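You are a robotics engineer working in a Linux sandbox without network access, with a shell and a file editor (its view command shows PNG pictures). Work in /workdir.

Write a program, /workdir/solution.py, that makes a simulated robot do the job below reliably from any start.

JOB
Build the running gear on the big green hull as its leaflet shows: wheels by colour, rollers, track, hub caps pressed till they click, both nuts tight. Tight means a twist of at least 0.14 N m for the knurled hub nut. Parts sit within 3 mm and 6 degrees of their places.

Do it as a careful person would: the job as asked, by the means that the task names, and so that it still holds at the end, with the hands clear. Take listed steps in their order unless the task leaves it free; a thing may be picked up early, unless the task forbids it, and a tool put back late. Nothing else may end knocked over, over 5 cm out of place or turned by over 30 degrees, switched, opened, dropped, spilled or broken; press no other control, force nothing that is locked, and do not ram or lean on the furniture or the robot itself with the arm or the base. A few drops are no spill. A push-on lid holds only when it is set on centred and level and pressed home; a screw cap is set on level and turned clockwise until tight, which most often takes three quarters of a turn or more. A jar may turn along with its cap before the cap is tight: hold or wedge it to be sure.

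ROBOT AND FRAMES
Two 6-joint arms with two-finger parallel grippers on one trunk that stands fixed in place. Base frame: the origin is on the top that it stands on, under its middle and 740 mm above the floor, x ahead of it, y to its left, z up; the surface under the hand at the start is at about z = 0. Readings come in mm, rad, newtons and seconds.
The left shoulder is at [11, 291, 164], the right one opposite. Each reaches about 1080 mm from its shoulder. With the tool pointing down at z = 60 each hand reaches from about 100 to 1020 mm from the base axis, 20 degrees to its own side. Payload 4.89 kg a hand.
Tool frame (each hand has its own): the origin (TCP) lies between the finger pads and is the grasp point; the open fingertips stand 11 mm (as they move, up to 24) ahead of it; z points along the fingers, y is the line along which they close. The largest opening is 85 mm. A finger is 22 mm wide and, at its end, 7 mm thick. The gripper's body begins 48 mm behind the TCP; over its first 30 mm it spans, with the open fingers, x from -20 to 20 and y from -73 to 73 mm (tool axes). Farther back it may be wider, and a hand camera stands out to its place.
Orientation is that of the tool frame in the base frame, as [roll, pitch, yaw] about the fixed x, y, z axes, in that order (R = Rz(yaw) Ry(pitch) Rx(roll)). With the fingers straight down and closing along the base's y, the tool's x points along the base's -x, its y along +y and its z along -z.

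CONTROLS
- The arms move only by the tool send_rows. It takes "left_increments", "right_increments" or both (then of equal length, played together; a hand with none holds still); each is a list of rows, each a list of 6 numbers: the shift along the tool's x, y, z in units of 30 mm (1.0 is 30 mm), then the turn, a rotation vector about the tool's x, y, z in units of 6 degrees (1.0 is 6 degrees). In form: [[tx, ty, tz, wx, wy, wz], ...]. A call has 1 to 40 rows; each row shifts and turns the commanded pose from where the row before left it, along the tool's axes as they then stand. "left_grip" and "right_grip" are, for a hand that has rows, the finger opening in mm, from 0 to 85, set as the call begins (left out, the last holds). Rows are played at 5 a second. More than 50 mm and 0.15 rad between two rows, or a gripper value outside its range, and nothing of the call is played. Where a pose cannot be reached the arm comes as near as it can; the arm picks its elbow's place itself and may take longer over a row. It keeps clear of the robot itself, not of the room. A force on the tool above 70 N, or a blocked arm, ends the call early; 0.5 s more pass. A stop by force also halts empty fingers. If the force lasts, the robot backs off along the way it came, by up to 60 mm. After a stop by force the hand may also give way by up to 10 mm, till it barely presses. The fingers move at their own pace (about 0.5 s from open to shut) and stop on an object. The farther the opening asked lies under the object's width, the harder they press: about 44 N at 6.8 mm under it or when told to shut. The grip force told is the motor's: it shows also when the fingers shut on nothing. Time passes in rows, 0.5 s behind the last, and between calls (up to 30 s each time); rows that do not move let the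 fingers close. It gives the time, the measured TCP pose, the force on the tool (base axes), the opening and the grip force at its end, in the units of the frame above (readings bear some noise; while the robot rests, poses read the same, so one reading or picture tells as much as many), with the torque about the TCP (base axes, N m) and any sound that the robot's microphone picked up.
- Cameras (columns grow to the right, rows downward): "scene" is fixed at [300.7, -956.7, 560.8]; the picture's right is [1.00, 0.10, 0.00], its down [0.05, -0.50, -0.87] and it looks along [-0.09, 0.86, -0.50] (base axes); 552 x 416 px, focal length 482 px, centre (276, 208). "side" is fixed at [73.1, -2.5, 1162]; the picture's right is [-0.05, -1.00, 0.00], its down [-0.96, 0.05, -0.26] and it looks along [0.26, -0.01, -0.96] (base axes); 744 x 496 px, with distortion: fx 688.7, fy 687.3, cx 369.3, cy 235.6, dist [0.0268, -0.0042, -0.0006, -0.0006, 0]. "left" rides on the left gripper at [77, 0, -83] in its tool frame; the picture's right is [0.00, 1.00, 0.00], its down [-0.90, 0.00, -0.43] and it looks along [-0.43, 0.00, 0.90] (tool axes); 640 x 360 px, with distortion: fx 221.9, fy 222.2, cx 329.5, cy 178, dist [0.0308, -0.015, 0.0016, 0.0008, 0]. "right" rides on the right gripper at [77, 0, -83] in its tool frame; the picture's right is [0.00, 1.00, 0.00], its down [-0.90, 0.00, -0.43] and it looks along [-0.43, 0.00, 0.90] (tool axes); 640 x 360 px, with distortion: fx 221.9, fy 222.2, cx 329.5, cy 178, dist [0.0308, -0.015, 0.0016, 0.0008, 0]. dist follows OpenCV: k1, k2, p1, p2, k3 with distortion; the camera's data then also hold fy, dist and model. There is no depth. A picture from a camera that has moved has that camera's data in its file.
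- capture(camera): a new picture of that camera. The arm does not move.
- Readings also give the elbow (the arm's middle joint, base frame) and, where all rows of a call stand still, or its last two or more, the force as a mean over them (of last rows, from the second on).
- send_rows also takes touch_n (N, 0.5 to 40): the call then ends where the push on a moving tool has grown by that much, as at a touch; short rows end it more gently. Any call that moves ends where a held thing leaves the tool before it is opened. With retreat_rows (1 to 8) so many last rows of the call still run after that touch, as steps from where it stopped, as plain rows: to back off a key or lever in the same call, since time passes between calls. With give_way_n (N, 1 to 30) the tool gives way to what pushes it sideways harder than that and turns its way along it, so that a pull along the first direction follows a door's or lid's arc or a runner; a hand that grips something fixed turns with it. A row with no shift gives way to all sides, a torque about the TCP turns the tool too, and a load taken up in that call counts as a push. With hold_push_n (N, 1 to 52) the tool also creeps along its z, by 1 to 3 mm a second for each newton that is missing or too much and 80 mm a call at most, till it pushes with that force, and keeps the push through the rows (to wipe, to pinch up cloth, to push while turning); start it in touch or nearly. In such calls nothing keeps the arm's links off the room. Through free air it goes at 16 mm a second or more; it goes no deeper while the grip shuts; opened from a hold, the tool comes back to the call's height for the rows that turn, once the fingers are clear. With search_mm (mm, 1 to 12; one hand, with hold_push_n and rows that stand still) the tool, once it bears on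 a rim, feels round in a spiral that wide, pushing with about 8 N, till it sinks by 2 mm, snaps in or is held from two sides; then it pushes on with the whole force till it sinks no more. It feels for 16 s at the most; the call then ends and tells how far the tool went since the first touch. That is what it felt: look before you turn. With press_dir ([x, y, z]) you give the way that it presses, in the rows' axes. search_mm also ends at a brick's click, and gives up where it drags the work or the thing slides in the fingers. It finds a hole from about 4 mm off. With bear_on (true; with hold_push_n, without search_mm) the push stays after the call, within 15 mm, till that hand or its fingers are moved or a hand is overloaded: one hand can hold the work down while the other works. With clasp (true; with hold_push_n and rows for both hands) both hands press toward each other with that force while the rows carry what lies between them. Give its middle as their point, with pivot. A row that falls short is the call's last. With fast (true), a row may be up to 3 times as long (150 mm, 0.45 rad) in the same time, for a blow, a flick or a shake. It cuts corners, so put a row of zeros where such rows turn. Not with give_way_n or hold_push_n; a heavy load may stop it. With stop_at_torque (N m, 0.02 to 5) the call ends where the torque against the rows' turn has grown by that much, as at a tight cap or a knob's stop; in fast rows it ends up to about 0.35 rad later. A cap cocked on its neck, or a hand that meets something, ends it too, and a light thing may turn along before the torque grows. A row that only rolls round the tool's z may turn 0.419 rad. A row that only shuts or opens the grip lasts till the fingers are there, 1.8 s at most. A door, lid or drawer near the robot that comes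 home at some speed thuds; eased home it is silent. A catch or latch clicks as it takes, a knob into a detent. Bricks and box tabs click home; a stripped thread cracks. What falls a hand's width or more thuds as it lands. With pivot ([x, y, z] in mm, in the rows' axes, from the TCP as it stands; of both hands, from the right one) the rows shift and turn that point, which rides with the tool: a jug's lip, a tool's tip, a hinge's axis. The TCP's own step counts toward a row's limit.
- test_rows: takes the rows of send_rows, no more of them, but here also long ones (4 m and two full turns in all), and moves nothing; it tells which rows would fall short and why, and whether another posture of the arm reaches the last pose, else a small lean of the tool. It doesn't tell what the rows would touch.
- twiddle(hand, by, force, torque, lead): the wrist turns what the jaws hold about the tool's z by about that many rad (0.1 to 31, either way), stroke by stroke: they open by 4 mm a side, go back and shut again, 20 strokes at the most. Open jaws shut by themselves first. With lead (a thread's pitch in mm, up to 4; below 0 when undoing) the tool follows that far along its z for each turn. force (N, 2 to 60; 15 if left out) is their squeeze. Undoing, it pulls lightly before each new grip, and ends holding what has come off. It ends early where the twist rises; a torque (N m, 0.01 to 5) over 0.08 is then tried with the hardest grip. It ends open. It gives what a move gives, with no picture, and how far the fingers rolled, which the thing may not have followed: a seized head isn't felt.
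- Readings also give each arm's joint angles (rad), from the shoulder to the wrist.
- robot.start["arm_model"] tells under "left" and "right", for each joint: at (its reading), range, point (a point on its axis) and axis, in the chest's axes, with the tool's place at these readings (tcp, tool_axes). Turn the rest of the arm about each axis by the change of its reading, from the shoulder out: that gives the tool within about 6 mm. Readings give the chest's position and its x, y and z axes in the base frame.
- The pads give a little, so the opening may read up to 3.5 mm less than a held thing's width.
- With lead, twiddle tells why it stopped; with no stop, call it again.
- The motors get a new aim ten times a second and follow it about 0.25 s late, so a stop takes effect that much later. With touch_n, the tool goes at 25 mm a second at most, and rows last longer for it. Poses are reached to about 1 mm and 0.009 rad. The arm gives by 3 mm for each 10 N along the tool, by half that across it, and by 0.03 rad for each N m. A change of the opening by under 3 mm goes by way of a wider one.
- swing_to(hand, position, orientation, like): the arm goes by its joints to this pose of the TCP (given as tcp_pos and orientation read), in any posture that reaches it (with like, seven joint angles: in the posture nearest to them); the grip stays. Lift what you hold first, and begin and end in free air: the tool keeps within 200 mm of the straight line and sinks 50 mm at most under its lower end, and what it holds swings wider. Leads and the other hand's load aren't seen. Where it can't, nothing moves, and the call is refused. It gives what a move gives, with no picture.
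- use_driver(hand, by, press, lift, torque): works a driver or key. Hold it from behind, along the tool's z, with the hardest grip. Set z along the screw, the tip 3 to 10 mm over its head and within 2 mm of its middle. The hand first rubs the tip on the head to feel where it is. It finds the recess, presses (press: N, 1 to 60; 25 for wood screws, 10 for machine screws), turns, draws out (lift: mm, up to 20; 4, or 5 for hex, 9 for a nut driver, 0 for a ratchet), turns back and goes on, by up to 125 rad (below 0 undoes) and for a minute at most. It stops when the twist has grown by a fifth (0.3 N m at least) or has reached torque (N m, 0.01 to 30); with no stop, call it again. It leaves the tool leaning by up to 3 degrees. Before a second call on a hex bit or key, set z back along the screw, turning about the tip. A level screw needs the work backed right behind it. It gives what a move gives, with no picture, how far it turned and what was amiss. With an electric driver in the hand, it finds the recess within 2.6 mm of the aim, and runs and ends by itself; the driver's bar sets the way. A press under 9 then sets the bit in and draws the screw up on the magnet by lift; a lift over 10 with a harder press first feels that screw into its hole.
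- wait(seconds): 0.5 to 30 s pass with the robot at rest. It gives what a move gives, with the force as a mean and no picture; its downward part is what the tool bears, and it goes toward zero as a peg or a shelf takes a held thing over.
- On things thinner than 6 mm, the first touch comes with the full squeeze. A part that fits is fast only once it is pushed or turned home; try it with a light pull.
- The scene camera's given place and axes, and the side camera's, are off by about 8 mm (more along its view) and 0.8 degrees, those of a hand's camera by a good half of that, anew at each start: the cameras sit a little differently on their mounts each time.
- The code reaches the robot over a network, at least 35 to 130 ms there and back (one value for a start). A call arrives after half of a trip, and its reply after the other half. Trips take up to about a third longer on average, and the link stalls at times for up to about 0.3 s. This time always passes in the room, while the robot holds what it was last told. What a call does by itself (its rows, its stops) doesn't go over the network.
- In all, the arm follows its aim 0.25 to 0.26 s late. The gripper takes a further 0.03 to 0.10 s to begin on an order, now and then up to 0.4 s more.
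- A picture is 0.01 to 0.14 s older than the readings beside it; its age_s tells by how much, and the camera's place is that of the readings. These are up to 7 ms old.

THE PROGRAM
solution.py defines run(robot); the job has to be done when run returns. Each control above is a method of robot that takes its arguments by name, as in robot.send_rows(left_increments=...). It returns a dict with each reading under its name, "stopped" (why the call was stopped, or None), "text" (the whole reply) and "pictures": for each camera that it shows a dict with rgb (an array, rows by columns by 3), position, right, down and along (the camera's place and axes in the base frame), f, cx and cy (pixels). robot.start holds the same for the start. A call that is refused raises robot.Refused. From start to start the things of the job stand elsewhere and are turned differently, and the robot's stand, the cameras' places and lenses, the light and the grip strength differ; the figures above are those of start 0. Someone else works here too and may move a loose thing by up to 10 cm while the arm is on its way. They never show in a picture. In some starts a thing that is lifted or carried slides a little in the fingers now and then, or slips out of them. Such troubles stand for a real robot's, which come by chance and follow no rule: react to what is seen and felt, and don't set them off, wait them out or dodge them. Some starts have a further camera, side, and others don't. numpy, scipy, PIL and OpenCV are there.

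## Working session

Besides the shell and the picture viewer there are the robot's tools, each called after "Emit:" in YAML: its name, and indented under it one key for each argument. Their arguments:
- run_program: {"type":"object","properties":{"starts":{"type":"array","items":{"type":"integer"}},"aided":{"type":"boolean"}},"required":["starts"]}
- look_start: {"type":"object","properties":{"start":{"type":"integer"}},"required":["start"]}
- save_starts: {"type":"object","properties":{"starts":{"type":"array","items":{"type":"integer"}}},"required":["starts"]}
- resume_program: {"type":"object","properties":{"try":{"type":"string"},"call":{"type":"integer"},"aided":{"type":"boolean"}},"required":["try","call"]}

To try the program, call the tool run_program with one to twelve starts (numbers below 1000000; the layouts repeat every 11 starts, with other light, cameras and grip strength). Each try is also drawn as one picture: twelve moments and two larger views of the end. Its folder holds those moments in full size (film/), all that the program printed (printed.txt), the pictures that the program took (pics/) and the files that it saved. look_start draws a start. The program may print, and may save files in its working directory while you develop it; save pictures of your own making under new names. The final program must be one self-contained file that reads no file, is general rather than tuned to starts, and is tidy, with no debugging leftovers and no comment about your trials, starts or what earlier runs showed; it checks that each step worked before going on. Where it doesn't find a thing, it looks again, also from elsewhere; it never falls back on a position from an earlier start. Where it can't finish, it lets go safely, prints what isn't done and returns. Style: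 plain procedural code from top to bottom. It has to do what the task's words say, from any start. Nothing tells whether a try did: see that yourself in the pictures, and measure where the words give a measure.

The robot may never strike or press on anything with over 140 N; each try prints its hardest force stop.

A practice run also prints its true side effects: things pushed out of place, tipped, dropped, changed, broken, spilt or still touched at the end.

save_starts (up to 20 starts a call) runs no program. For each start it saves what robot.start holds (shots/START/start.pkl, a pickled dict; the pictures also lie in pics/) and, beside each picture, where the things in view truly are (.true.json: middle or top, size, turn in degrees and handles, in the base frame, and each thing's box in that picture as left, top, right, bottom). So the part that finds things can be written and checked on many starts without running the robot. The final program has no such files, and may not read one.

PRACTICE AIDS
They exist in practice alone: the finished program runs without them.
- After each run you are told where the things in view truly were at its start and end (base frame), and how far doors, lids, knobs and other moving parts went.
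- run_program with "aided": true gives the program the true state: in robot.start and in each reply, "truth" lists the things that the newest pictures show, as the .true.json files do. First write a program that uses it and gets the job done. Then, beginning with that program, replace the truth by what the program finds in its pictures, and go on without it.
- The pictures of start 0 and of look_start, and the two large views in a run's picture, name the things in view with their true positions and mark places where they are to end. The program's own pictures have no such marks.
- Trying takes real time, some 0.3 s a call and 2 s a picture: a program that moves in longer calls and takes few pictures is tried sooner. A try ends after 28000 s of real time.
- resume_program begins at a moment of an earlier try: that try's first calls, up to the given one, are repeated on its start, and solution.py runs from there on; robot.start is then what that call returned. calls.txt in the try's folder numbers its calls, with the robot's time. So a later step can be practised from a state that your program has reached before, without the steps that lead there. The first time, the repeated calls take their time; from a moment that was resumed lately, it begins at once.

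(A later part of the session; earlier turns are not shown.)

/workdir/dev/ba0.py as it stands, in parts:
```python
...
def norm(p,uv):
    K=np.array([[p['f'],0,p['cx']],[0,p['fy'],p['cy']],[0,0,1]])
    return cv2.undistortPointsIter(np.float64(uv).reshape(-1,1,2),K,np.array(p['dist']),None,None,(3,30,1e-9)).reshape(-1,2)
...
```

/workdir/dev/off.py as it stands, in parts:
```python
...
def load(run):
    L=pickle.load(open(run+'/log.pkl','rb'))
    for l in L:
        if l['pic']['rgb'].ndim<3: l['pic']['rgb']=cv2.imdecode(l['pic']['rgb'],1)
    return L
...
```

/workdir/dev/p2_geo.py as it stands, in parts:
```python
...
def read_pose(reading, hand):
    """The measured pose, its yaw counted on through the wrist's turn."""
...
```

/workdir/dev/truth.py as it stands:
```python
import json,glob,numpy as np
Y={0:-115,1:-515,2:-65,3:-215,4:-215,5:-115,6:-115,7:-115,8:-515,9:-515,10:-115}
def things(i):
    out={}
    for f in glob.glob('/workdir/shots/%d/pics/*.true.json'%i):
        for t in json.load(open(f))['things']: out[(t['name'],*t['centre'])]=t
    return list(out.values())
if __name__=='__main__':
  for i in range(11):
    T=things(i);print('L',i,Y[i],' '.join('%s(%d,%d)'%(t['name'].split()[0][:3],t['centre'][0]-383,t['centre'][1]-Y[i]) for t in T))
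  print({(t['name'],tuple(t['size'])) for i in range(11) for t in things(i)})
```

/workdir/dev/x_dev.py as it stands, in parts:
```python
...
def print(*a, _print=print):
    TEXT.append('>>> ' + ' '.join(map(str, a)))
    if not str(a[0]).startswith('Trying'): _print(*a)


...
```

```bash
cd /workdir && sed -n 1,330p dev/p5_job.py
```

```text
# ---------------------------------------------------------------- looking round

def tour(job, centre, offsets):
    """Views from those of the poses round a centre that the hand can get to."""
    views = []
    for offset in offsets:
        if travel(job, np.r_[centre[:2], 0, 0, 0, 0] + offset, None if job['held'] else 85):
            views.append(look(job))
    return views


def find_hull(job):
    """Finds the hull from high above, and again from straight over it."""
    for y in (-320, -560, -80):
        for view in tour(job, (440, y), [(0, 0, 420, 0, 10, 0)]):
            guess, match = spot_hull(view)
            for view in tour(job, guess, [(85, 0, 400, 0, 10, 0)] * int(match > .3)):
                hull, match = spot_hull(view)
                hull, share = fit_hull(dict(job, hull=hull), [view], (6, 4, 2))
                if match > .4 and share > .4:
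                    job['hull'], job['bench'] = hull, hull if job['bench'] is None else job['bench']
                    return
    raise Trouble('the green hull was not found')


def calibration_tour(job, centre, more=()):
    """Measures how the working hand's camera sits, and returns the views taken for it."""
    views = []
    for height in (0, 40):
        views += tour(job, centre, np.array(CALIBRATION_POSES + list(more)) + [0, 0, height, 0, 0, 0])
        mount = calibrate(views)
        if mount is not None:
            job['mounts'][job['hand']] = mount
            return [mounted(view, mount) for view in views]
    raise Trouble('the %s camera could not be calibrated' % job['hand'])


def survey(job):
    """Finds the hull, calibrates the right camera and maps the loose parts."""
    park(job, 'left')
    job['hand'] = 'right'
    find_hull(job)
    park(job, 'left')
    job['hand'] = 'right'
    views = calibration_tour(job, job['hull'], TABLE_POSES)
    views.sort(key=lambda view: np.linalg.norm(view['pose'][:3] - np.r_[job['hull'][:2], 0]))
    job['hull'] = place_hull(job, views[:4], .7)[0]
    job['hull'] = job['bench'] = fit_hull(job, views[:8], (2, 1.5))[0]
    for view in views:
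        note_parts(job, view)


def take_hand(job, hand):
    """Makes this the working hand, with the other one out of its way."""
    if hand != job['hand']:
        park(job, OTHER[hand])
        job['hand'] = hand
    if hand not in job['mounts']:
        calibration_tour(job, job['hull'] + [-20, 270, 0])


def worth(thing):
    return thing['match'] - thing['range'] / 1500


def forget(job, thing):
    job['loose'] = [other for other in job['loose'] if other is not thing]


def is_gone(plan, thing):
    """Whether the plan shows bare table where the thing should be."""
    posts = np.array(posts_of(thing))
    if thing['kind'] == 'track':
        points = np.c_[posts[:, :2], posts[:, 4] / 2]
    else:
        points = circle_edge(thing['at'] + [0, 0, posts[-1, 4] / 2], 4, np.arange(12.))[:, :3]
    odd, free = (sample(plan[key], plan_cells(plan, points)[None])[0] for key in ('odd', 'free'))
    return (free > .9).sum() >= min(len(points), 30) and odd[free > .9].mean() < .2


def note_parts(job, view):
    """Brings the map of the loose parts up to date with a view, and returns the round parts that it shows."""
    plan = table_plan(job, view)
    if plan is None:
        return []
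    job['loose'] = [thing for thing in job['loose'] if not is_gone(plan, thing)]
    parts = see_parts(plan)
    for part in parts:
        known = [thing for thing in job['loose'] if thing['kind'] != 'track' and overlap(thing, part)]
        for thing in known:
            if SHAPE_OF[thing['kind']] == SHAPE_OF[part['kind']]:
                part['names'] = thing['names'] = part['names'] + thing['names'][:4]
                part['kind'] = thing['kind'] = max(part['names'], key=part['names'].count)
        if all(worth(part) > worth(thing) for thing in known):
            for thing in known:
                forget(job, thing)
            job['loose'].append(part)
    kinds = [thing['kind'] for thing in job['loose'] + [job['held']] if thing] + [step[0] for step in job['fitted']]
    if 'track' not in kinds and view['place'][2] > 180:
        track = see_track(plan)
        if track:
            job['loose'].append(measure(job, track, [view])[0])
    return parts


def search_table(job, kind):
    """Looks over the table from one place after another until a part of this kind shows."""
    take_hand(job, 'right')
    for offset in TABLE_POSES + MORE_TABLE_POSES:
        for view in tour(job, job['bench'], [offset]):
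            note_parts(job, view)
        if any(thing['kind'] == kind for thing in job['loose']):
            return
    raise Trouble('no %s was found' % kind)


# ---------------------------------------------------------------- picking up

def grasp_poses(thing, gap, choices):
    """The poses that grip a thing or, with no gap between the fingers, hold their lowest edge just over its top.

    A choice is yaw, pitch, roll, the offset along the fingers' width, and three numbers that bend the way out away
    from the fingers' line.
    """
    shape, (yaw, pitch, _, offset) = SHAPE_OF[thing['kind']], choices.T[:4]
    poses = np.c_[np.zeros((len(choices), 3)), choices[:, :3]]
    axes, ahead = tool_axes(poses), np.c_[np.cos(np.radians(yaw)), np.sin(np.radians(yaw)), 0 * yaw]
    if gap:
        tips = thing['at'] + ahead * (offset - 7 * np.clip(pitch / 20, -1, 1))[:, None]
        tips[:, 2] += FINGERTIP_HEIGHT[shape] + 11 * abs(axes[:, 2, 0])
    else:
        tips = thing['at'] + ahead * offset[:, None] + [0, 0, SHAPES[shape][-1][2] + 6]
        tips += np.einsum('kij,kj->ki', axes[:, :, :2], np.clip(10 * axes[:, 2, :2], -1, 1) * [11, 7])
    poses[:, :3] = tips - fingertip(WIDTH[shape] if gap else 0) * axes[:, :, 2]
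    return poses


def rate_grasps(job, thing, hand, gap, choices, count):
    """The most promising of these choices as grasps, best first: much room on the way in and little tilt."""
    poses, lengths = grasp_poses(thing, gap, choices), np.r_[0:60:6, 60:250:12]
    cost = abs(choices) @ [.005, .03, .05, .05, .2, .2, .2] + .02 * np.maximum(-choices[:, 1], 0)
    for blocked in job['blocked']:
        cost += 12 * np.exp(-(((poses - blocked) / [40, 40, 40, 25, 20, 15]) ** 2).sum(1))
    best = np.argsort(cost - np.minimum(clearance(job, hand, poses, gap, thing), 12))[:count]
    directions = np.c_[unit(choices[best, 4:] - tool_axes(poses[best])[:, :, 2]), np.zeros((len(best), 3))]
    lines = poses[best, None] + lengths[:, None] * directions[:, None]
    rooms, grasps = clearance(job, hand, lines.reshape(-1, 6), gap, thing).reshape(len(best), -1), []
    for k, direction, room in zip(best, directions, rooms):
        free = np.minimum(room, 20) - 99 * (lengths < HOVER)
        least = room[:free.argmax() + 1].min() - (20 - free.max()) / 2
        grasps.append(dict(thing=thing, hand=hand, gap=gap, choice=choices[k], pose=poses[k], direction=direction,
                           length=lengths[free.argmax()], room=least, merit=min(least, 12) - cost[k]))
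    return sorted(grasps, key=lambda grasp: -grasp['merit'])


def best_grasp(job, thing, hand, pitches, spare):
    """The best grasp in one style."""
    gap, yaws = min(85, WIDTH[SHAPE_OF[thing['kind']]] + spare), np.arange(-180, 250, 10) * MIRROR[hand]
    if thing['kind'] == 'track':
        choices = all_of(thing['yaw'] + 90 + 180 * np.arange(-3, 3), range(-30, 31, 10), [0], range(-90, 91, 15),
                         [0], [0], [0])
        return rate_grasps(job, thing, hand, 85, choices, 12)[0]
    choices = all_of(yaws, pitches, [0], [0], [0], [0], [0, 1] if any(pitches) else [0])
    return rate_grasps(job, thing, hand, gap, choices, 30)[0]


def improve(job, press):
    """A press varied by chance, in ever smaller steps, toward more room."""
    chance, thing = np.random.default_rng(len(job['blocked'])), press['thing']
    limits = [360, 80, 30, WIDTH[SHAPE_OF[thing['kind']]] / 4, 2, 2, 2]
    for scale in (1, 1, .7, .7, .5, .3):
        if press['room'] < 7:
            choices = np.clip(press['choice'] + scale * chance.normal(0, [8, 6, 6, 2, .15, .15, .15], (60, 7)),
                              np.negative(limits), limits)
            trial = rate_grasps(job, thing, press['hand'], 0, choices, 16)[0]
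            press = max(press, trial, key=lambda press: press['merit'])
    return press


def openness(job, thing, places):
    """The room that an upright grasp would have if the round part stood at each of these places."""
    gap = WIDTH[SHAPE_OF[thing['kind']]] + 18
    poses = grasp_poses(dict(thing, at=np.zeros(3)), gap, all_of(range(-150, 181, 30), [0], [0], [0]))
    poses = poses + np.c_[places, 0 * places][:, None]
    room = [clearance(job, 'right', raised(poses.reshape(-1, 6), height), gap) for height in (0, 40)]
    return np.minimum(np.min(room, axis=0).reshape(len(places), -1).max(1), 10)


def add_pull(job, press):
    """The press with the pull that brings its part farthest into the open, and the room that this gains."""
    thing, hand, angles = press['thing'], press['hand'], np.radians(np.arange(0, 360, 15))
    job = dict(job, loose=[other for other in job['loose'] if other is not thing])
    pulls = np.c_[np.cos(angles), np.sin(angles), np.zeros((len(angles), 4))][:, None] * np.arange(0, 131, 10)[:, None]
    places, poses = thing['at'] + pulls[..., :3] + [0, 0, 4], (raised(press['pose'], -5) + pulls).reshape(-1, 6)
    posts = np.reshape([post for other in job['loose'] for post in posts_of(other)], (-1, 5))
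    apart = np.minimum(furniture_distance(job, places), post_distance(posts, places)) - posts_of(thing)[0][2]
    room = clearance(job, hand, poses, 0).reshape(apart.shape)
    free = (apart > min(apart[0, 0], 5) - 1) & (room > max(min(room[0, 0], 5) - .5, 1))
    free = np.minimum.accumulate(free & (to_frame(job['bench'], places)[..., 1] > TABLE[0, 1] + 30), axis=1).ravel()
    for out in (10, 25, 40, HOVER):
        free[free] = clearance(job, hand, poses[free] + out * press['direction'], 0) > min(press['room'], 5) - 1
    pulls = np.vstack([np.zeros(6), pulls.reshape(-1, 6)[free]])
    gains = openness(job, thing, thing['at'] + pulls[:, :3]) - np.linalg.norm(pulls, axis=1) / 50
    return dict(press, pull=pulls[gains.argmax()], gain=gains.max() - gains[0])


def plan_pull(job, thing):
    """The best way to press the shut fingertips on a round part and pull it toward the open table, or None."""
    presses = []
    for hand in ('right', 'left'):
        choices = all_of(np.arange(-180, 250, 10) * MIRROR[hand], range(-60, 81, 10), [-30, -15, 0, 15, 30],
                         [0], [0], [0], [0, 1])
        unlike = []
        for press in rate_grasps(job, thing, hand, 0, choices, 150):
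            if len(unlike) < 4 and press['room'] > -15 and all(abs(press['choice'] - c).max() > 30 for c in unlike):
                unlike.append(press['choice'])
                press = add_pull(job, improve(job, press))
                if press['room'] > 1 and press['gain'] > 2:
                    presses.append(press)
                    if press['room'] > 6 and press['gain'] > 10:
                        return press
    return max(presses, key=lambda press: press['merit'] + min(press['gain'], 20) / 5, default=None)


def plan_grasp(job, things):
    """The easiest grasp of any of these things; where all are too tight, a pull that frees one of them."""
    grasps = []
    for hand, pitches, spare, enough in GRASP_STYLES:
        for thing in things:
            grasps.append(best_grasp(job, thing, hand, pitches, spare))
            if grasps[-1]['room'] >= enough:
                return grasps[-1]
    grasp = max(grasps, key=lambda grasp: grasp['merit'])
    for thing in things:
        press = plan_pull(job, thing) if thing['kind'] != 'track' else None
        if press and press['room'] > grasp['room']:
            return press
    if grasp['room'] < 0:
        raise Trouble('there is no room to grip the %s' % things[0]['kind'])
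    return grasp


def inspect_track(job, track):
    """The track measured from straight above with the whole of it in the picture, or None if it is not there."""
    for pitch, height in ((25, 130), (25, 200), (10, 260)):
        for yaw in sorted(track['yaw'] + 180 * np.arange(-2, 3), key=lambda yaw: abs(yaw - 30))[:2]:
            pose = np.array([0, 0, height, yaw, pitch, 0.])
            pose[:2] = track['at'][:2] - (tool_axes(pose) @ CAMERA_PLACE)[:2]
            if travel(job, pose, 85):
                view = look(job)
                forget(job, track)
                note_parts(job, view)
                for found in [thing for thing in job['loose'] if thing['kind'] == 'track']:
                    return found if np.linalg.norm(found['at'] - track['at']) < 30 else None
                return None
    return track


def confirm(job, thing):
    """The thing as the camera shows it from just above, or None if it is no longer there."""
    view, kind = look(job), thing['kind']
    if kind == 'track':
        seen, share = measure(job, thing, [view], (2, 1.5))
        return thing if share > .5 and abs(seen['at'] - thing['at']).max() < 2.5 else None
    parts = [part for part in note_parts(job, view) if overlap(part, thing) and part['match'] > .7]
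    seen, share = measure(job, parts[0] if parts else thing, [view])
    job['loose'] = [other for other in job['loose'] if other['kind'] == 'track' or not overlap(other, thing)]
    if not parts and share < .6:
        return None
    job['loose'].append(seen)
    return seen if seen['kind'] == kind and np.linalg.norm(seen['at'] - thing['at']) < 6 else None


def back_out(job):
    """Leaves a narrow place along the line that was noted for it."""
    if job['exit'] is not None:
        glide(job, job['exit'], 15)
    job['exit'] = None


def go_in(job, grasp, distance):
    """Goes along a grasp's line to this distance from the grip, ready to stop at a touch."""
    goal = grasp['pose'] + distance * grasp['direction']
    if glide(job, goal, 10, touch_n=6) and abs(pose_now(job) - goal).max() > 2.5:
        job['blocked'].append(grasp['pose'])
        raise Trouble('the hand met something on its way to the %s' % grasp['thing']['kind'])


def go_onto(job, grasp):
    """Goes the last stretch of a grasp's line."""
    job['exit'] = grasp['pose'] + grasp['length'] * grasp['direction']
    settle(job, grasp['pose'] + HOVER * grasp['direction'], 1.2)
    go_in(job, grasp, 0)
    settle(job, grasp['pose'], .8)


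def pull_out(job, press, pull):
    """Presses the shut fingertips lightly on a part and pulls it over the table."""
    go_onto(job, press)
    if lower(job, 9, 3, 2):
        push(job, 3, rows_along(np.linspace(pose_now(job), pose_now(job) + pull, 2 + int(np.linalg.norm(pull) / 5))))
        went = (pose_now(job) - press['pose']) * [1, 1, 0, 0, 0, 0]
        dev(job, 'pulled', pull=pull[:2], went=(pose_now(job) - press['pose'])[:3])
        glide(job, press['pose'] + went, 5)
        job['exit'] = press['pose'] + went + HOVER * press['direction']
        press['thing']['at'] = press['thing']['at'] + went[:3]
    back_out(job)
    note_parts(job, look(job))


def reach_for(job, kind):
    """Brings a hand over a part of this kind and returns the grasp, with the part as seen from there."""
    for _ in range(8):
        if not any(thing['kind'] == kind for thing in job['loose']):
            search_table(job, kind)
        things = sorted((thing for thing in job['loose'] if thing['kind'] == kind), key=lambda thing: -worth(thing))
        if kind == 'track':
            take_hand(job, 'right')
            things = [inspect_track(job, things[0])]
            if not things[0]:
                continue
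        grasp = plan_grasp(job, things)
        dev(job, 'plan', grasp=grasp)
        take_hand(job, grasp['hand'])
        outside = grasp['pose'] + grasp['length'] * grasp['direction']
        if not (travel(job, outside, grasp['gap']) and in_reach(job, np.linspace(pose_now(job), grasp['pose'], 8))):
            job['blocked'].append(grasp['pose'])
            continue
        job['exit'] = outside
        if grasp['length'] > HOVER:
```

```bash
cd /workdir && sed -n 330,670p dev/p5_job.py
```

```text
        if grasp['length'] > HOVER:
            go_in(job, grasp, HOVER)
        seen = confirm(job, grasp['thing'])
        if seen:
            checked = rate_grasps(job, seen, grasp['hand'], grasp['gap'], grasp['choice'][None], 1)[0]
            if checked['room'] > min(grasp['room'] - 1.5, 5):
                if grasp['gap']:
                    return checked
                pull_out(job, checked, grasp['pull'])
        back_out(job)
    raise Trouble('the hand did not get to a %s' % kind)


def pick_up(job, kind):
    """Finds a part of this kind, grips it and lifts it clear."""
    grasp = reach_for(job, kind)
    thing = grasp['thing']
    go_onto(job, grasp)
    pose = pose_now(job)
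    set_grip(job, 0)
    forget(job, thing)
    if abs(gap_now(job) - WIDTH[SHAPE_OF[kind]]) > 3:
        set_grip(job, grasp['gap'])
        raise Trouble('the fingers did not close on the %s' % kind)
    job['held'] = dict(kind=kind, pose=pose_in_hand(thing, pose))
    dev(job, 'shut', grasp=grasp)
    if kind == 'track':
        shifts = all_of([0, -25, 25], [0, -25, 25], [8], [0], [0], [0])
        lifts = pose + shifts[:, None] + all_of([0], [0], [0, 30, 60], [0], [0], [0])
        room = clearance(job, job['hand'], lifts.reshape(-1, 6), gap_now(job), held=job['held'])
        aside, _, job['exit'] = lifts[np.minimum(room.reshape(len(shifts), -1).min(1), 12).argmax()]
        glide(job, aside, 10)
    back_out(job)


def pose_in_hand(thing, pose):
    """The tool's pose in the frame of a thing that it has just gripped; the fingers centre and square the thing."""
    yaw = 90 * np.sign(wrap(pose[3] - thing['yaw'])) if thing['kind'] == 'track' else 0
    place = to_frame(np.r_[thing['at'][:2], pose[3]], pose[:3]) * [1, 0, 1] - [0, 0, thing['at'][2]]
    return np.r_[to_base(np.array([0, 0, yaw]), place), yaw, pose[4], 0]


# ---------------------------------------------------------------- putting down and fitting

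def pose_for(held, at, yaw):
    """The tool's pose that stands the held thing upright at this place, turned by this yaw."""
    return np.r_[to_base(np.r_[at[:2], yaw], held['pose'][:3]) + [0, 0, at[2]], held['pose'][3:] + [yaw, 0, 0]]


def plan_turn(job, target, enough):
    """The yaw of the held thing at which the hand has most room to set it at the target, or None."""
    held, hand = job['held'], job['hand']
    yaws = target['yaw'] + 360 * np.arange(-1, 2) if held['kind'] == 'track' else np.arange(-240, 241, 10.)
    poses, gap = np.array([pose_for(held, target['at'], yaw) for yaw in yaws]), gap_now(job) + RELEASE
    room = np.min([clearance(job, hand, raised(poses, height), min(gap, 85)) for height in (0, 20, 45)], axis=0)
    merit = np.minimum(room, 10) - abs(poses[:, 3] - pose_now(job)[3]) / 90 - abs(poses[:, 3] - 20) / 60
    if held['kind'] == 'nut':
        merit -= abs(poses[:, 3] - NUT_YAW * MIRROR[hand]) / 5 + 99 * (room < enough)
    return yaws[merit.argmax()] if room[merit.argmax()] > enough else None


def free_spots(job):
    """Places for the held thing on the open table, where the right hand can grip it easily; the nearest first."""
    held, yaw = job['held'], 0
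    if held['kind'] == 'track':
        yaw = job['bench'][2] + 180 * round((pose_now(job)[3] - held['pose'][3]) / 180)
    else:
        held = dict(held, pose=np.array([0, 0, 30, 0, 0, 0.]))
    places = to_base(job['bench'], all_of(np.arange(-260, -80, 20), np.arange(-380, 400, 20), [0]))
    poses = np.array([pose_for(held, at, yaw) for at in places])
    room = clearance(job, 'right', poses, 85, held=held)
    merit = np.minimum(room, 22) - np.linalg.norm(poses[:, :2] - pose_now(job)[:2], axis=1) / 50
    return [dict(kind=held['kind'], names=[held['kind']], at=places[k], yaw=yaw, match=.8, range=200)
            for k in np.argsort(-merit)[:60] if room[k] > 8]


def foot_height(job):
    return pose_now(job)[2] - job['held']['pose'][2]


def lower(job, depth, touch, stride=5):
    """Goes straight down until the push has grown by touch newtons.  Returns whether it did."""
    return bool(glide(job, raised(pose_now(job), -depth), stride, touch_n=touch))


def let_go(job):
    """Opens the fingers a little and draws the hand straight up."""
    job['held'], job['exit'] = None, raised(pose_now(job), 45)
    set_grip(job, gap_now(job) + RELEASE)
    back_out(job)


def put_down(job):
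    """Stands the held thing on the open table."""
    held, spots = job['held'], free_spots(job)
    for enough, spot in [(enough, spot) for enough in (6, 0) for spot in spots]:
        yaw = plan_turn(job, spot, enough)
        if yaw is not None and travel(job, raised(pose_for(held, spot['at'], yaw), 40)):
            job['exit'] = pose_now(job)
            if not lower(job, 50, 3):
                raise Trouble('the %s did not meet the table' % held['kind'])
            dev(job, 'put', foot=foot_height(job), at=spot['at'])
            let_go(job)
            job['loose'].append(spot)
            return
    raise Trouble('there is no room to put the %s down' % held['kind'])


def check_over_hull(job):
    """Measures the hull and the thing in the fingers in one picture.  Returns whether the hull was there."""
    view, held = look(job), job['held']
    hull, share = place_hull(job, [view], .48)
    view = mounted(dict(view, arms=view['arms'][:-1]), view['mount'])
    pose, met = fit_held(held, view, [1, .3, .3, .001, .3, .001], (3, 1.5, 1.5))
    dev(job, 'over', dhull=hull - job['hull'], share=share, dheld=pose - held['pose'], met=met)
    if met > .5 and held['kind'] != 'track' and abs(pose - held['pose']).max() < 1.5:
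        held['pose'] = pose
    if share > .38:
        job['hull'] = hull
    return share > .38


def push(job, force, rows, **options):
    """Presses straight down with a steady force; a force below zero pulls up."""
    way = -np.sign(force) * tool_axes(pose_now(job))[2]
    return play(job, rows, hold_push_n=abs(force), press_dir=way.tolist(), **options)


def slide_on(job, home, tip):
    """Slides a wheel or a roller down its pin, feeling for the hole if it stands on the tip."""
    lower(job, foot_height(job) - home + 3, 9)
    dev(job, 'touch', foot=foot_height(job))
    if foot_height(job) > home + 2:
        push(job, 9, STILL * 8)
        dev(job, 'push', foot=foot_height(job))
    if foot_height(job) > tip - 3:
        push(job, 8, STILL * 2, search_mm=4)
        dev(job, 'search', foot=foot_height(job))
    return foot_height(job) < home + SLIDE


def lay_track(job, home):
    """Lowers the track round the wheels onto their flanges."""
    lower(job, foot_height(job) - home + 3, 4, 3)
    dev(job, 'touch', foot=foot_height(job))
    if foot_height(job) > home + 3:
        push(job, 6, STILL * 8)
        dev(job, 'push', foot=foot_height(job))
    return foot_height(job) < home + SLIDE


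def press_cap(job, home):
    """Presses the cap until it clicks, feeling for the hole if it stands on the axle's tip."""
    job['heard'] = ''
    lower(job, foot_height(job) - home + 3, 4, 2)
    dev(job, 'touch', foot=foot_height(job))
    push(job, 8, STILL * 5)
    for force in (18, 18, 28):
        push(job, force, STILL * 5)
        dev(job, 'push', force=force, foot=foot_height(job))
        if 'snap' in job['heard']:
            return True
        if foot_height(job) > home + 3.5:
            push(job, 8, STILL * 5, search_mm=4)
            dev(job, 'search', foot=foot_height(job))
    return False


def start_nut(job, home):
    """Turns the nut onto the thread and tries it with a light pull."""
    lower(job, foot_height(job) - home, 4, 3)
    dev(job, 'touch', foot=foot_height(job))
    axis = (-job['held']['pose'][:3] @ tool_axes(job['held']['pose'])).tolist()
    push(job, 4, [[0, 0, 0, 0, 0, 2.5]] * 14, pivot=axis)
    dev(job, 'turned', foot=foot_height(job))
    height = foot_height(job)
    push(job, -3, STILL * 16)
    dev(job, 'pull', foot=foot_height(job))
    return foot_height(job) < height + 4


def tighten_nut(job, step):
    """Takes a new hold of the started nut and turns it on until the wrist feels that it is tight."""
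    height = NUT_STARTED + FINGERTIP_HEIGHT['nut'] + fingertip(WIDTH['nut'])
    grip = np.r_[at_home(job, step)['at'][:2], height, (NUT_YAW - 90) * MIRROR[job['hand']], 0, 0]
    job['exit'] = raised(grip, 45)
    glide(job, raised(grip, 20))
    settle(job, raised(grip, 20), .6)
    if glide(job, grip, 5, touch_n=6):
        raise Trouble('the fingers did not get round the nut')
    settle(job, grip, .6)
    for _ in range(5):
        reply = act(job, 'twiddle', hand=job['hand'], by=30, force=15, torque=NUT_TORQUE, lead=1)
        dev(job, 'twiddle', z=pose_now(job)[2] - height, text=str(reply['stopped']))
        if 'rose to the torque asked for' in reply['text'] and pose_now(job)[2] < height - 2:
            job['exit'] = raised(pose_now(job), 45)
            return back_out(job)
    raise Trouble('the nut did not get tight')


def along_front(job, goal):
    """Corners that lead to a goal over the hull from its front, so that a part is not carried along over the work."""
    start = pose_now(job)
    (x, first), last = to_frame(job['hull'], start[:2]), to_frame(job['hull'], goal[:2])[1]
    if abs(first) < 220 and x < 60:
        return []
    first = np.clip(first, -270, 270)
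    ys = np.linspace(first, last, 2 + int(abs(last - first) / 190))
    turns = np.linspace(start[3:], goal[3:], len(ys) + 1)[1:]
    return list(np.c_[to_base(job['hull'], all_of([FRONT_LANE], ys, [goal[2]])), turns])


def go_over(job, step, hover):
    """Carries the held part over its place, measures the hull from there and returns the part's yaw."""
    for _ in range(2):
        yaw = plan_turn(job, at_home(job, step), .5)
        goal = None if yaw is None else raised(pose_for(job['held'], at_home(job, step)['at'], yaw), hover)
        if goal is None or not travel(job, goal, via=along_front(job, goal)):
            raise Trouble('there is no way to the place of the %s' % step[0])
        if check_over_hull(job):
            return yaw + wrap(job['hull'][2] - yaw) * (step[0] == 'track')
        find_hull(job)
    raise Trouble('the hull could not be measured')


def fit_part(job, step):
    """Sets the held part on its place and lets go of it there."""
    kind, _, home = step
    held, tip = job['held'], PIN_TOP if kind == 'roller' else AXLE_TOP
    hover = AXLE_TOP - home + (35 if kind == 'track' else 20)
    for _ in range(3):
        yaw, target = go_over(job, step, hover), at_home(job, step)
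        seat = pose_for(held, target['at'], yaw)
        job['exit'] = raised(seat, hover)
        start = raised(seat, hover - 10 if kind == 'track' else tip + SLIDE - home)
        glide(job, start, 10)
        settle(job, start, .5)
        dev(job, 'set', miss=pose_now(job) - start)
        if kind == 'nut':
            done = start_nut(job, home)
        elif kind == 'cap':
            done = press_cap(job, home)
        elif kind == 'track':
            done = lay_track(job, home)
        else:
            done = slide_on(job, home, tip)
        if done:
            dev(job, 'done', miss=pose_now(job) - seat)
            let_go(job)
            return
        job['exit'] = raised(pose_now(job), seat[2] + hover - pose_now(job)[2])
        back_out(job)
    raise Trouble('the %s did not go on' % kind)


def stays_home(job, step):
    """Whether the camera shows the part on its place, now that the hand has left it."""
    thing, pose = at_home(job, step), pose_now(job)
    for turned in (0, 50, -50):
        if not turned or travel(job, pose + [0, 0, 15, turned, 0, 0]):
            view = look(job)
            edges = thing_edges(thing, view)
            edges = edges[~behind_posts(hull_posts(job), view['place'], edges[:, :3], -.5)]
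            shift, share = fit_outline([(view, edges)], lambda shift, points: points + shift, [.7] * 3, (2, 1.5))
            dev(job, 'home', shift=shift, share=share)
            if share > .42:
                return True
    return False


def can_fit(job, step):
    """Whether the part, as it is held, can be set on its place."""
    upright = abs(job['held']['pose'][4]) < (2 if step[0] == 'nut' else 32)
    return upright and plan_turn(job, at_home(job, step), 1) is not None


def recover(job):
    """Gets the hand clear and empty after something went wrong, and looks where it has been."""
    back_out(job)
    if job['held']:
        put_down(job)
    elif job['hand'] in job['mounts']:
        set_grip(job, 45)
        note_parts(job, look(job))


def do_step(job, step):
    """Fits one part.  A part that can only be gripped awkwardly is first put down in the open."""
    troubled = False
    for _ in range(9):
        try:
            if troubled:
                recover(job)
            troubled = False
            pick_up(job, step[0])
            if not can_fit(job, step):
                put_down(job)
                continue
            fit_part(job, step)
            if step[0] in ('cap', 'nut') or stays_home(job, step):
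                return
            raise Trouble('the %s did not stay on its place' % step[0])
        except Trouble as trouble:
            print('Trying again: %s.' % trouble)
            dev(job, 'trouble')
            troubled = True
    raise Trouble('the %s could not be fitted' % step[0])


def clear_away(job):
    """Puts down what the hand may still hold and takes it away from the work."""
    for _ in range(3):
        try:
            if job['held'] or job['exit'] is not None:
                recover(job)
            return park(job, job['hand'])
        except Trouble as trouble:
            print('While clearing away: %s.' % trouble)


def run(robot):
    job = dict(robot=robot, now=robot.start, hand='right', heard='', mounts={}, hull=None, bench=None, fitted=[],
               loose=[], held=None, exit=None, blocked=[])
    try:
        survey(job)
        for step in STEPS:
            do_step(job, step)
            if step[0] == 'nut':
                tighten_nut(job, step)
            job['fitted'].append(step)
            dev(job, 'left')
    except Trouble as trouble:
        print('Stopped: %s.' % trouble)
    clear_away(job)
    left = [step[0] for step in STEPS if step not in job['fitted']]
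    print('Not fitted: %s.' % ', '.join(left) if left else 'The running gear is built.')
```

```bash
cd /workdir && cat dev/cl.py && cat dev/x_dev.py && ls runs/017_start36 | head -20
```

```text
# cl.py run a b [text] : the calls a..b
import sys,pickle,numpy as np
exec(open('/workdir/dev/off.py').read());np.set_printoptions(precision=1)
for n,name,k,r in pickle.load(open('/workdir/runs/%s/calls.pkl'%sys.argv[1],'rb')):
    if int(sys.argv[2])<=n<=int(sys.argv[3]):
        h='left' if 'left_increments' in k or k.get('hand')=='left' else 'right'
        print(n,len(k.get(h+'_increments',[])),{a:b for a,b in k.items() if 'incr' not in a and 'dir' not in a and a!='pivot'} or '',read_pose(r,h),r[h+'_ft_force'],r[h+'_finger_gap'],str(r['stopped'] or '')[:70],' | '.join(l for l in r['text'].split('\n') if not l.startswith(('left_','right_','time','chest','head','stopped','the right tool went')))[:int(sys.argv[4]) if len(sys.argv)>4 else 0])


# ================= development only
import pickle, time, traceback, copy
np.set_printoptions(precision=1, suppress=True, linewidth=200)
LOG, TEXT, JOB = [], [], {}


def state(job):
    return copy.deepcopy({k: v for k, v in job.items() if k not in ('robot', 'now')})


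def plain(r):
    return {k: v for k, v in r.items() if k not in ('pictures', 'arm_model')}


def dev(job, tag, **k):
    h = job['hand']; r = job['now']
    if 'grasp' in k:
        g = k['grasp']; k = dict(kind=g['thing']['kind'][:5], at=g['thing']['at'][:2], ch=g['choice'][:5].round(), room=g['room'], len=int(g['length']), hand=g['hand'][0])
    TEXT.append('c%d t%.0f %d %s %s F%s M%s g%.1f %s %s' % (JOB['n'], r['time'], len(job['fitted']), (job['held'] or {}).get('kind', ''), tag, r[h + '_ft_force'], r[h + '_moment'], r[h + '_finger_gap'],
                ' '.join('%s=%s' % (a, '%.2f' % b if isinstance(b, float) else b) for a, b in k.items()), r.get('heard', '')))
    JOB['bad'] = JOB.get('bad', 0) + (tag == 'trouble')
    if JOB['bad'] > 9 or r['time'] > JOB['t0'] + 1800: raise RuntimeError('dev abort')
    if tag in ('shut', 'trouble') or tag == 'left' and len(job['fitted']) > 17:
        JOB['tag'] = tag; look(job)


class Spy:
    def __init__(self, robot):
        self.robot, self.start, self.Refused = robot, robot.start, robot.Refused

    def __getattr__(self, name):
        def call(**k):
            t = time.time(); r = getattr(self.robot, name)(**k); JOB['n'] += 1; JOB['real'][name] = JOB['real'].get(name, 0) + round(time.time() - t, 1)
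            if name == 'capture':
                pic = dict(r['pictures'][k['camera']]); pic['rgb'] = cv2.imencode('.png', pic['rgb'])[1]
                job = JOB['job']; tag = JOB.pop('tag', None) or [f.name for f in traceback.extract_stack() if f.name not in ('look', 'call', 'tour', 'dev')][-1]
                LOG.append(dict(tag=tag, hand=k['camera'], pic=pic, r=plain(job['now']), job=state(job), n=JOB['n'], truth=r.get('truth')))
            elif name == 'test_rows':
                if 'every row is in reach' not in r['text']: TEXT.append('c%d test: %s' % (JOB['n'], r['text'][:300]))
            else:
                extra = {a: b for a, b in r.items() if not a.startswith(('left', 'right', 'chest', 'truth', 'pict', 'text', 'time', 'stopped', 'arm_m', 'head', 'hardest', 'stops so'))}
                if [e for e in extra if 'went since' not in e] or r['stopped'] and 'as was asked' not in r['stopped']: TEXT.append('c%d   ! %s %s' % (JOB['n'], str(r['stopped'])[:110], extra))
                JOB.setdefault('calls', []).append((JOB['n'], name, k, plain(r)))
            return r
        return call


def act(job, control, _act=act, **k):
    JOB['job'] = job
    return _act(job, control, **k)


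def print(*a, _print=print):
    TEXT.append('>>> ' + ' '.join(map(str, a)))
    if not str(a[0]).startswith('Trying'): _print(*a)


def run(robot, _run=run):
    JOB.clear(); LOG.clear(); TEXT.clear(); JOB.update(n=0, t0=robot.start['time'], real={}); t = time.time()
    try:
        _run(Spy(robot))
    except Exception:
        TEXT.append(traceback.format_exc()[-1500:]); print('CRASH')
    finally:
        if 'job' in JOB: TEXT.append('hull %s bench %s' % (JOB['job']['hull'], JOB['job']['bench']))
        TEXT.append('real %.0f cpu %.0f %s' % (time.time() - t, time.process_time(), {a: round(b) for a, b in JOB['real'].items()}))
        pickle.dump(LOG, open('log.pkl', 'wb')); pickle.dump(JOB.get('calls'), open('calls.pkl', 'wb')); open('log.txt', 'w').write('\n'.join(TEXT) + '\n')
calls.pkl
calls.txt
film
film.png
log.pkl
log.txt
pics
printed.txt
solution.py
```

```bash
cd /workdir && python3 dev/cl.py 017_start36 374 390 260; echo; python3 dev/cl.py 017_start41 388 400 260
```

```text
375 2  [ 382.7 -137.8  218.1   19.7    0.1    0.4] [0.8, -0.2, 0.6] 16.0  right joints allow a turn about the tool's z of: [2.967, -2.967]
376 3  [ 382.5 -139.1  216.9   20.2    0.1   -0.1] [-0.6, -0.6, -0.2] 16.0  right joints allow a turn about the tool's z of: [2.967, -2.967]
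377 3  [ 382.5 -139.1  216.9   20.2    0.1   -0.1] [-0.5, -0.1, 0.6] 16.0  right joints allow a turn about the tool's z of: [2.967, -2.967]
378 3  [ 382.2 -138.   218.1   19.7    0.6   -0.1] [0.4, 0.4, -0.4] 16.0  right joints allow a turn about the tool's z of: [2.967, -2.967]
379 3  [ 382.3 -138.6  217.3   20.2    0.1   -0.1] [0.4, 0.3, -0.4] 16.0  right joints allow a turn about the tool's z of: [2.967, -2.967]
380 12 {'touch_n': 4} [ 382.2 -138.5  200.7   20.2    0.2   -0.1] [-1.3, -1.1, 0.1] 16.0 stopped in row 11 (right hand): the force on the tool changed by as mu right joints allow a turn about the tool's z of: [2.967, -2.967]
381 5 {'hold_push_n': 8} [ 382.4 -138.6  199.6   20.2    0.2   -0.2] [-4.0, -1.3, 8.6] 16.0  right joints allow a turn about the tool's z of: [2.967, -2.967] | heard: snap
382 5 {'hold_push_n': 18} [ 382.8 -138.2  196.3   20.2    0.    -0. ] [-4.7, -2.4, 18.3] 16.0  right joints allow a turn about the tool's z of: [2.967, -2.967]
383 2 {'right_grip': 24.0} [ 383.  -138.2  197.4   20.2    0.1   -0.2] [0.6, 0.6, -0.5] 24.0  right joints allow a turn about the tool's z of: [2.967, -2.967]
384 4  [ 382.6 -139.3  233.8   20.2    0.     0.4] [0.2, 0.2, 0.1] 24.0  right joints allow a turn about the tool's z of: [2.967, -2.967]
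386 20 {'right_grip': 30.0} [ 281.5 -528.9   88.2    0.1   10.1   -0.1] [0.3, -0.2, -0.4] 29.8  right joints allow a turn about the tool's z of: [3.84, -2.094]
389 8 {'touch_n': 6} [ 272.2 -528.2   28.6    0.1   10.    -0.1] [-0.6, -0.1, -0.2] 29.8  right joints allow a turn about the tool's z of: [3.84, -2.094]
390 3  [ 271.  -528.6   28.7   -0.4   10.    -0.1] [-0.1, -0.7, -0.9] 29.8  right joints allow a turn about the tool's z of: [3.84, -2.094]

388 15  [ 380.2 -439.3  227.1   19.9    0.    -0.2] [-0.5, -1.1, 0.1] 15.8  right joints allow a turn about the tool's z of: [3.84, -2.094]
390 2  [ 381.5 -439.   217.    19.9    0.1   -0.1] [0.6, 0.6, 0.7] 15.8  right joints allow a turn about the tool's z of: [3.84, -2.094]
391 12 {'touch_n': 4} [ 382.7 -439.1  203.5   19.9    0.1   -0. ] [0.0, 1.7, -0.3] 15.8 stopped in row 10 (right hand): the force on the tool changed by as mu right joints allow a turn about the tool's z of: [3.84, -2.094]
392 5 {'hold_push_n': 8} [ 382.8 -439.5  199.6   19.9    0.    -0. ] [-0.5, 5.9, 7.7] 15.8  right joints allow a turn about the tool's z of: [3.84, -2.094]
393 5 {'hold_push_n': 18} [ 382.9 -439.2  198.6   19.9    0.1    0.1] [-6.3, 7.8, 19.7] 15.8  right joints allow a turn about the tool's z of: [3.84, -2.094] | heard: snap
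394 2 {'right_grip': 23.8} [ 383.1 -439.   199.7   19.9    0.1    0.1] [-0.4, 0.0, -0.4] 24.0  right joints allow a turn about the tool's z of: [3.84, -2.094] | heard: pop
395 4  [ 383.4 -439.4  236.4   19.9    0.1    0.1] [-0.1, 0.3, 0.0] 24.0  right joints allow a turn about the tool's z of: [3.84, -2.094]
397 18 {'right_grip': 34.0} [ 200.8 -802.3   87.7   30.2    0.1   -0. ] [-0.1, 0.6, -0.1] 33.8  right joints allow a turn about the tool's z of: [5.061, -0.873]
400 3  [ 199.4 -801.5   87.3   30.2    0.1   -0. ] [0.4, -0.3, -0.2] 33.8  right joints allow a turn about the tool's z of: [5.061, -0.873]
```

```bash
cd /workdir && cat > dev/t50.py <<'E'
import sys,pickle,glob,numpy as np,collections
exec(open('/workdir/dev/off.py').read());np.set_printoptions(precision=1)
C=collections.Counter()
for d in sorted(glob.glob('/workdir/runs/01[2-7]_*')):
    try: calls=pickle.load(open(d+'/calls.pkl','rb'))
    except Exception as e: continue
    if not calls: continue
    for n,name,k,r in calls:
        h=r.get('heard')
        if h:
            C[str(h)]+=1
            if str(h) not in ('snap',):
                hh='left' if 'left_increments' in k or k.get('hand')=='left' else 'right'
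                print(d[-11:],n,name,{a:b for a,b in k.items() if 'incr' not in a and 'dir' not in a and a!='pivot'},read_pose(r,hh)[:4],r[hh+'_finger_gap'],h)
print(C)
E
python3 dev/t50.py | cut -c1-150 | tail -70
```

```text
013_start22 514 send_rows {} [399.7  57.3 229.5  11. ] 0.0 thud, thud
013_start23 171 send_rows {} [ 378.  -364.4  281.4  -30.5] 0.0 thud
013_start25 539 send_rows {'right_grip': 24.4} [ 383.  -343.6  202.2   20. ] 24.0 pop
013_start31 416 send_rows {'right_grip': 24.0} [ 381.6 -439.3  200.9   20.1] 23.5 pop
017_start35 628 send_rows {} [ 353.1 -340.2  190.    49.4] 0.0 thud
017_start36 360 send_rows {'right_grip': 24.0} [382.7 -87.1 197.3   0. ] 24.0 pop
017_start38 354 send_rows {} [ 322.2 -103.5  236.3   82.2] 0.0 thud
017_start38 503 send_rows {} [ 383.1 -241.1  227.7   20.1] 0.0 thud
017_start41 394 send_rows {'right_grip': 23.8} [ 383.1 -439.   199.7   19.9] 24.0 pop
017_start42 508 send_rows {} [ 291.  -362.4  226.1  125.6] 0.1 thud
Counter({'snap': 202, 'thud': 5, 'pop': 4, 'thud, thud': 1})
```

```bash
cd /workdir && cat > dev/t51.py <<'E'
import sys,pickle,glob,numpy as np,collections
exec(open('/workdir/dev/off.py').read());np.set_printoptions(precision=1)
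rows=[]
for d in sorted(glob.glob('/workdir/runs/01[37]_*')):
    try: calls=pickle.load(open(d+'/calls.pkl','rb'))
    except Exception as e: continue
    for i,(n,name,k,r) in enumerate(calls):
        p=calls[i-1]
        if k.get('right_grip') and 20<k['right_grip']<27 and p[2].get('hold_push_n',0)>=18 or (k.get('right_grip') and 20<k['right_grip']<27 and 'pop' in str(r.get('heard'))):
            a,b=read_pose(p[3],'right'),read_pose(r,'right')
            F=np.array(p[3]['right_ft_force']); yaw=np.radians(a[3])
            Ft=[F[0]*np.cos(yaw)+F[1]*np.sin(yaw),-F[0]*np.sin(yaw)+F[1]*np.cos(yaw),F[2]]
            rows.append((d[-11:],n,'pop' in str(r.get('heard')),np.array(Ft),(b-a)[:3],a[4],r['time']-p[3]['time'],p[2].get('hold_push_n')))
print(len(rows))
for r in rows:
    if r[2]: print(*r)
F=np.array([r[3] for r in rows]); D=np.array([r[4] for r in rows])
print('F abs pct',np.percentile(abs(F),[10,50,90,100],axis=0))
print('D pct',np.percentile(D,[0,10,50,90,100],axis=0))
for r in sorted(rows,key=lambda r:-np.linalg.norm(r[3][:2]))[:12]: print(*r)
E
python3 dev/t51.py | cut -c1-150; python3 dev/cl.py 017_start36 354 361 0;  python3 dev/cl.py 013_start25 534 540 0; python3 dev/cl.py 013_start31 411 417 0
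```

```text
116
013_start25 539 True [-6.8  3.2 19.4] [-0.3 -0.2  0.8] 10.19864875332865 2.099999999999909 18
013_start31 416 True [ 1.   5.9 18. ] [-0.1  0.   1.4] -0.40107045659158297 1.8999999999999773 18
017_start36 360 True [-5.  -3.7 17.3] [0.1 0.1 1.3] -0.11459155902615202 2.2000000000000455 18
017_start41 394 True [-3.3  9.5 19.7] [0.2 0.2 1.1] 0.11459155902617747 2.1000000000000227 18
F abs pct [[ 1.4  0.2 14.9]
 [ 4.3  2.2 17.5]
 [ 6.6  5.3 19.6]
 [ 8.1 10.4 21.1]]
D pct [[-0.7 -0.2 -0.4]
 [-0.3 -0.1 -0.2]
 [-0.1  0.  -0.1]
 [ 0.   0.1  0. ]
 [ 0.2  0.2  1.4]]
013_start31 465 False [-4.3 10.4 17.6] [-0.3  0.  -0.3] 0.11459155902616475 1.6000000000000227 18
017_start41 394 True [-3.3  9.5 19.7] [0.2 0.2 1.1] 0.11459155902617747 2.1000000000000227 18
013_start24 463 False [-7.7 -5.9 18. ] [ 0.  -0.1  0. ] 0.11459155902616475 2.0 18
017_start34 411 False [-3.8  8.9 19.4] [-0.2  0.1 -0.1] 0.40107045659158297 1.7000000000000455 18
017_start39 522 False [-5.1 -7.5 16.4] [-0.1 -0.1  0. ] 20.397297506657313 1.6000000000000227 18
013_start25 513 False [-8.1 -2.9 16.2] [-0.2 -0.1 -0.2] 10.026761414789409 2.0 18
017_start39 447 False [-7.4 -4.2 17.7] [-0.1 -0.2 -0.1] 0.0 1.599999999999909 18
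013_start30 414 False [-2.5  8.1 16.1] [-0.1  0.1  0. ] 0.2864788975654182 1.6000000000000227 18
013_start23 484 False [-5.2  6.5 20.1] [-0.5  0.1 -0.2] 0.2291831180523422 1.900000000000091 18
017_start43 476 False [-6.8 -3.6 17.3] [0. 0. 0.] 20.110818609091883 1.599999999999909 18
013_start32 506 False [-6.9 -3.2 18.3] [ 0.   0.  -0.2] -10.313240312354814 1.7000000000000455 18
017_start34 435 False [-4.2  6.3 18.1] [-0.2  0.  -0.3] 0.40107045659158297 1.6000000000000227 18
354 3  [382.9 -86.7 217.5  -0.   -0.4   0.4] [0.1, 0.6, 0.0] 16.0  
355 3  [383.2 -86.9 216.5  -0.   -0.4   0.4] [-0.3, -0.3, 0.1] 16.0  
356 3  [382.4 -86.8 217.4   0.   -0.1  -0.3] [0.5, 1.1, -0.1] 16.0  
357 12 {'touch_n': 4} [381.8 -86.9 200.2   0.   -0.1  -0.3] [-0.1, 0.7, 2.2] 16.0 stopped in row 11 (right hand): the force on the tool changed by as mu 
358 5 {'hold_push_n': 8} [381.8 -87.  199.3   0.   -0.1  -0.2] [-2.5, -1.4, 6.5] 16.0  
359 5 {'hold_push_n': 18} [382.6 -87.2 196.    0.   -0.1  -0.1] [-5.0, -3.7, 17.3] 16.0  
360 2 {'right_grip': 24.0} [382.7 -87.1 197.3   0.   -0.1  -0.3] [0.0, -0.6, -0.6] 24.0  
361 4  [382.3 -87.2 232.6   0.   -0.1  -0.2] [0.6, -0.1, 0.0] 24.0  
535 3  [ 382.1 -343.8  220.    20.    10.1   -0.1] [0.9, -0.5, -0.1] 16.4  
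536 9 {'touch_n': 4} [ 382.4 -343.7  206.    20.    10.1    0. ] [-1.4, 0.6, -1.0] 16.4 stopped in row 7 (right hand): the force on the tool changed by as muc 
537 5 {'hold_push_n': 8} [ 383.7 -343.3  202.5   20.1   10.1    0. ] [-3.7, 1.4, 7.8] 16.4  
538 5 {'hold_push_n': 18} [ 383.3 -343.4  201.4   20.1   10.2   -0.1] [-7.5, 0.7, 19.4] 16.4  
539 2 {'right_grip': 24.4} [ 383.  -343.6  202.2   20.    10.1   -0. ] [-0.5, -0.6, -0.5] 24.0  
540 4  [ 383.9 -343.6  239.1   20.    10.1   -0. ] [-0.1, -0.9, 0.2] 24.0  
411 3  [ 382.2 -439.7  218.2   20.     0.1    0. ] [0.0, 0.5, -0.1] 16.0  
412 3  [ 381.  -439.9  218.    20.     0.1    0. ] [-0.2, 0.9, -0.4] 16.0  
413 9 {'touch_n': 4} [ 380.5 -439.6  205.3   20.    -0.1   -0. ] [0.8, 0.8, 1.8] 16.0 stopped in row 7 (right hand): the force on the tool changed by as muc 
414 5 {'hold_push_n': 8} [ 381.1 -439.4  200.7   20.1   -0.4   -0.3] [1.9, 1.9, 7.4] 16.0  
415 5 {'hold_push_n': 18} [ 381.7 -439.3  199.5   20.1   -0.4   -0.2] [-1.1, 5.9, 18.0] 16.0  
416 2 {'right_grip': 24.0} [ 381.6 -439.3  200.9   20.1   -0.4   -0.2] [1.1, 1.0, -0.4] 23.5  
417 4  [ 380.5 -441.1  236.    20.1   -0.4   -0.2] [0.3, -0.3, 0.0] 23.5  
```

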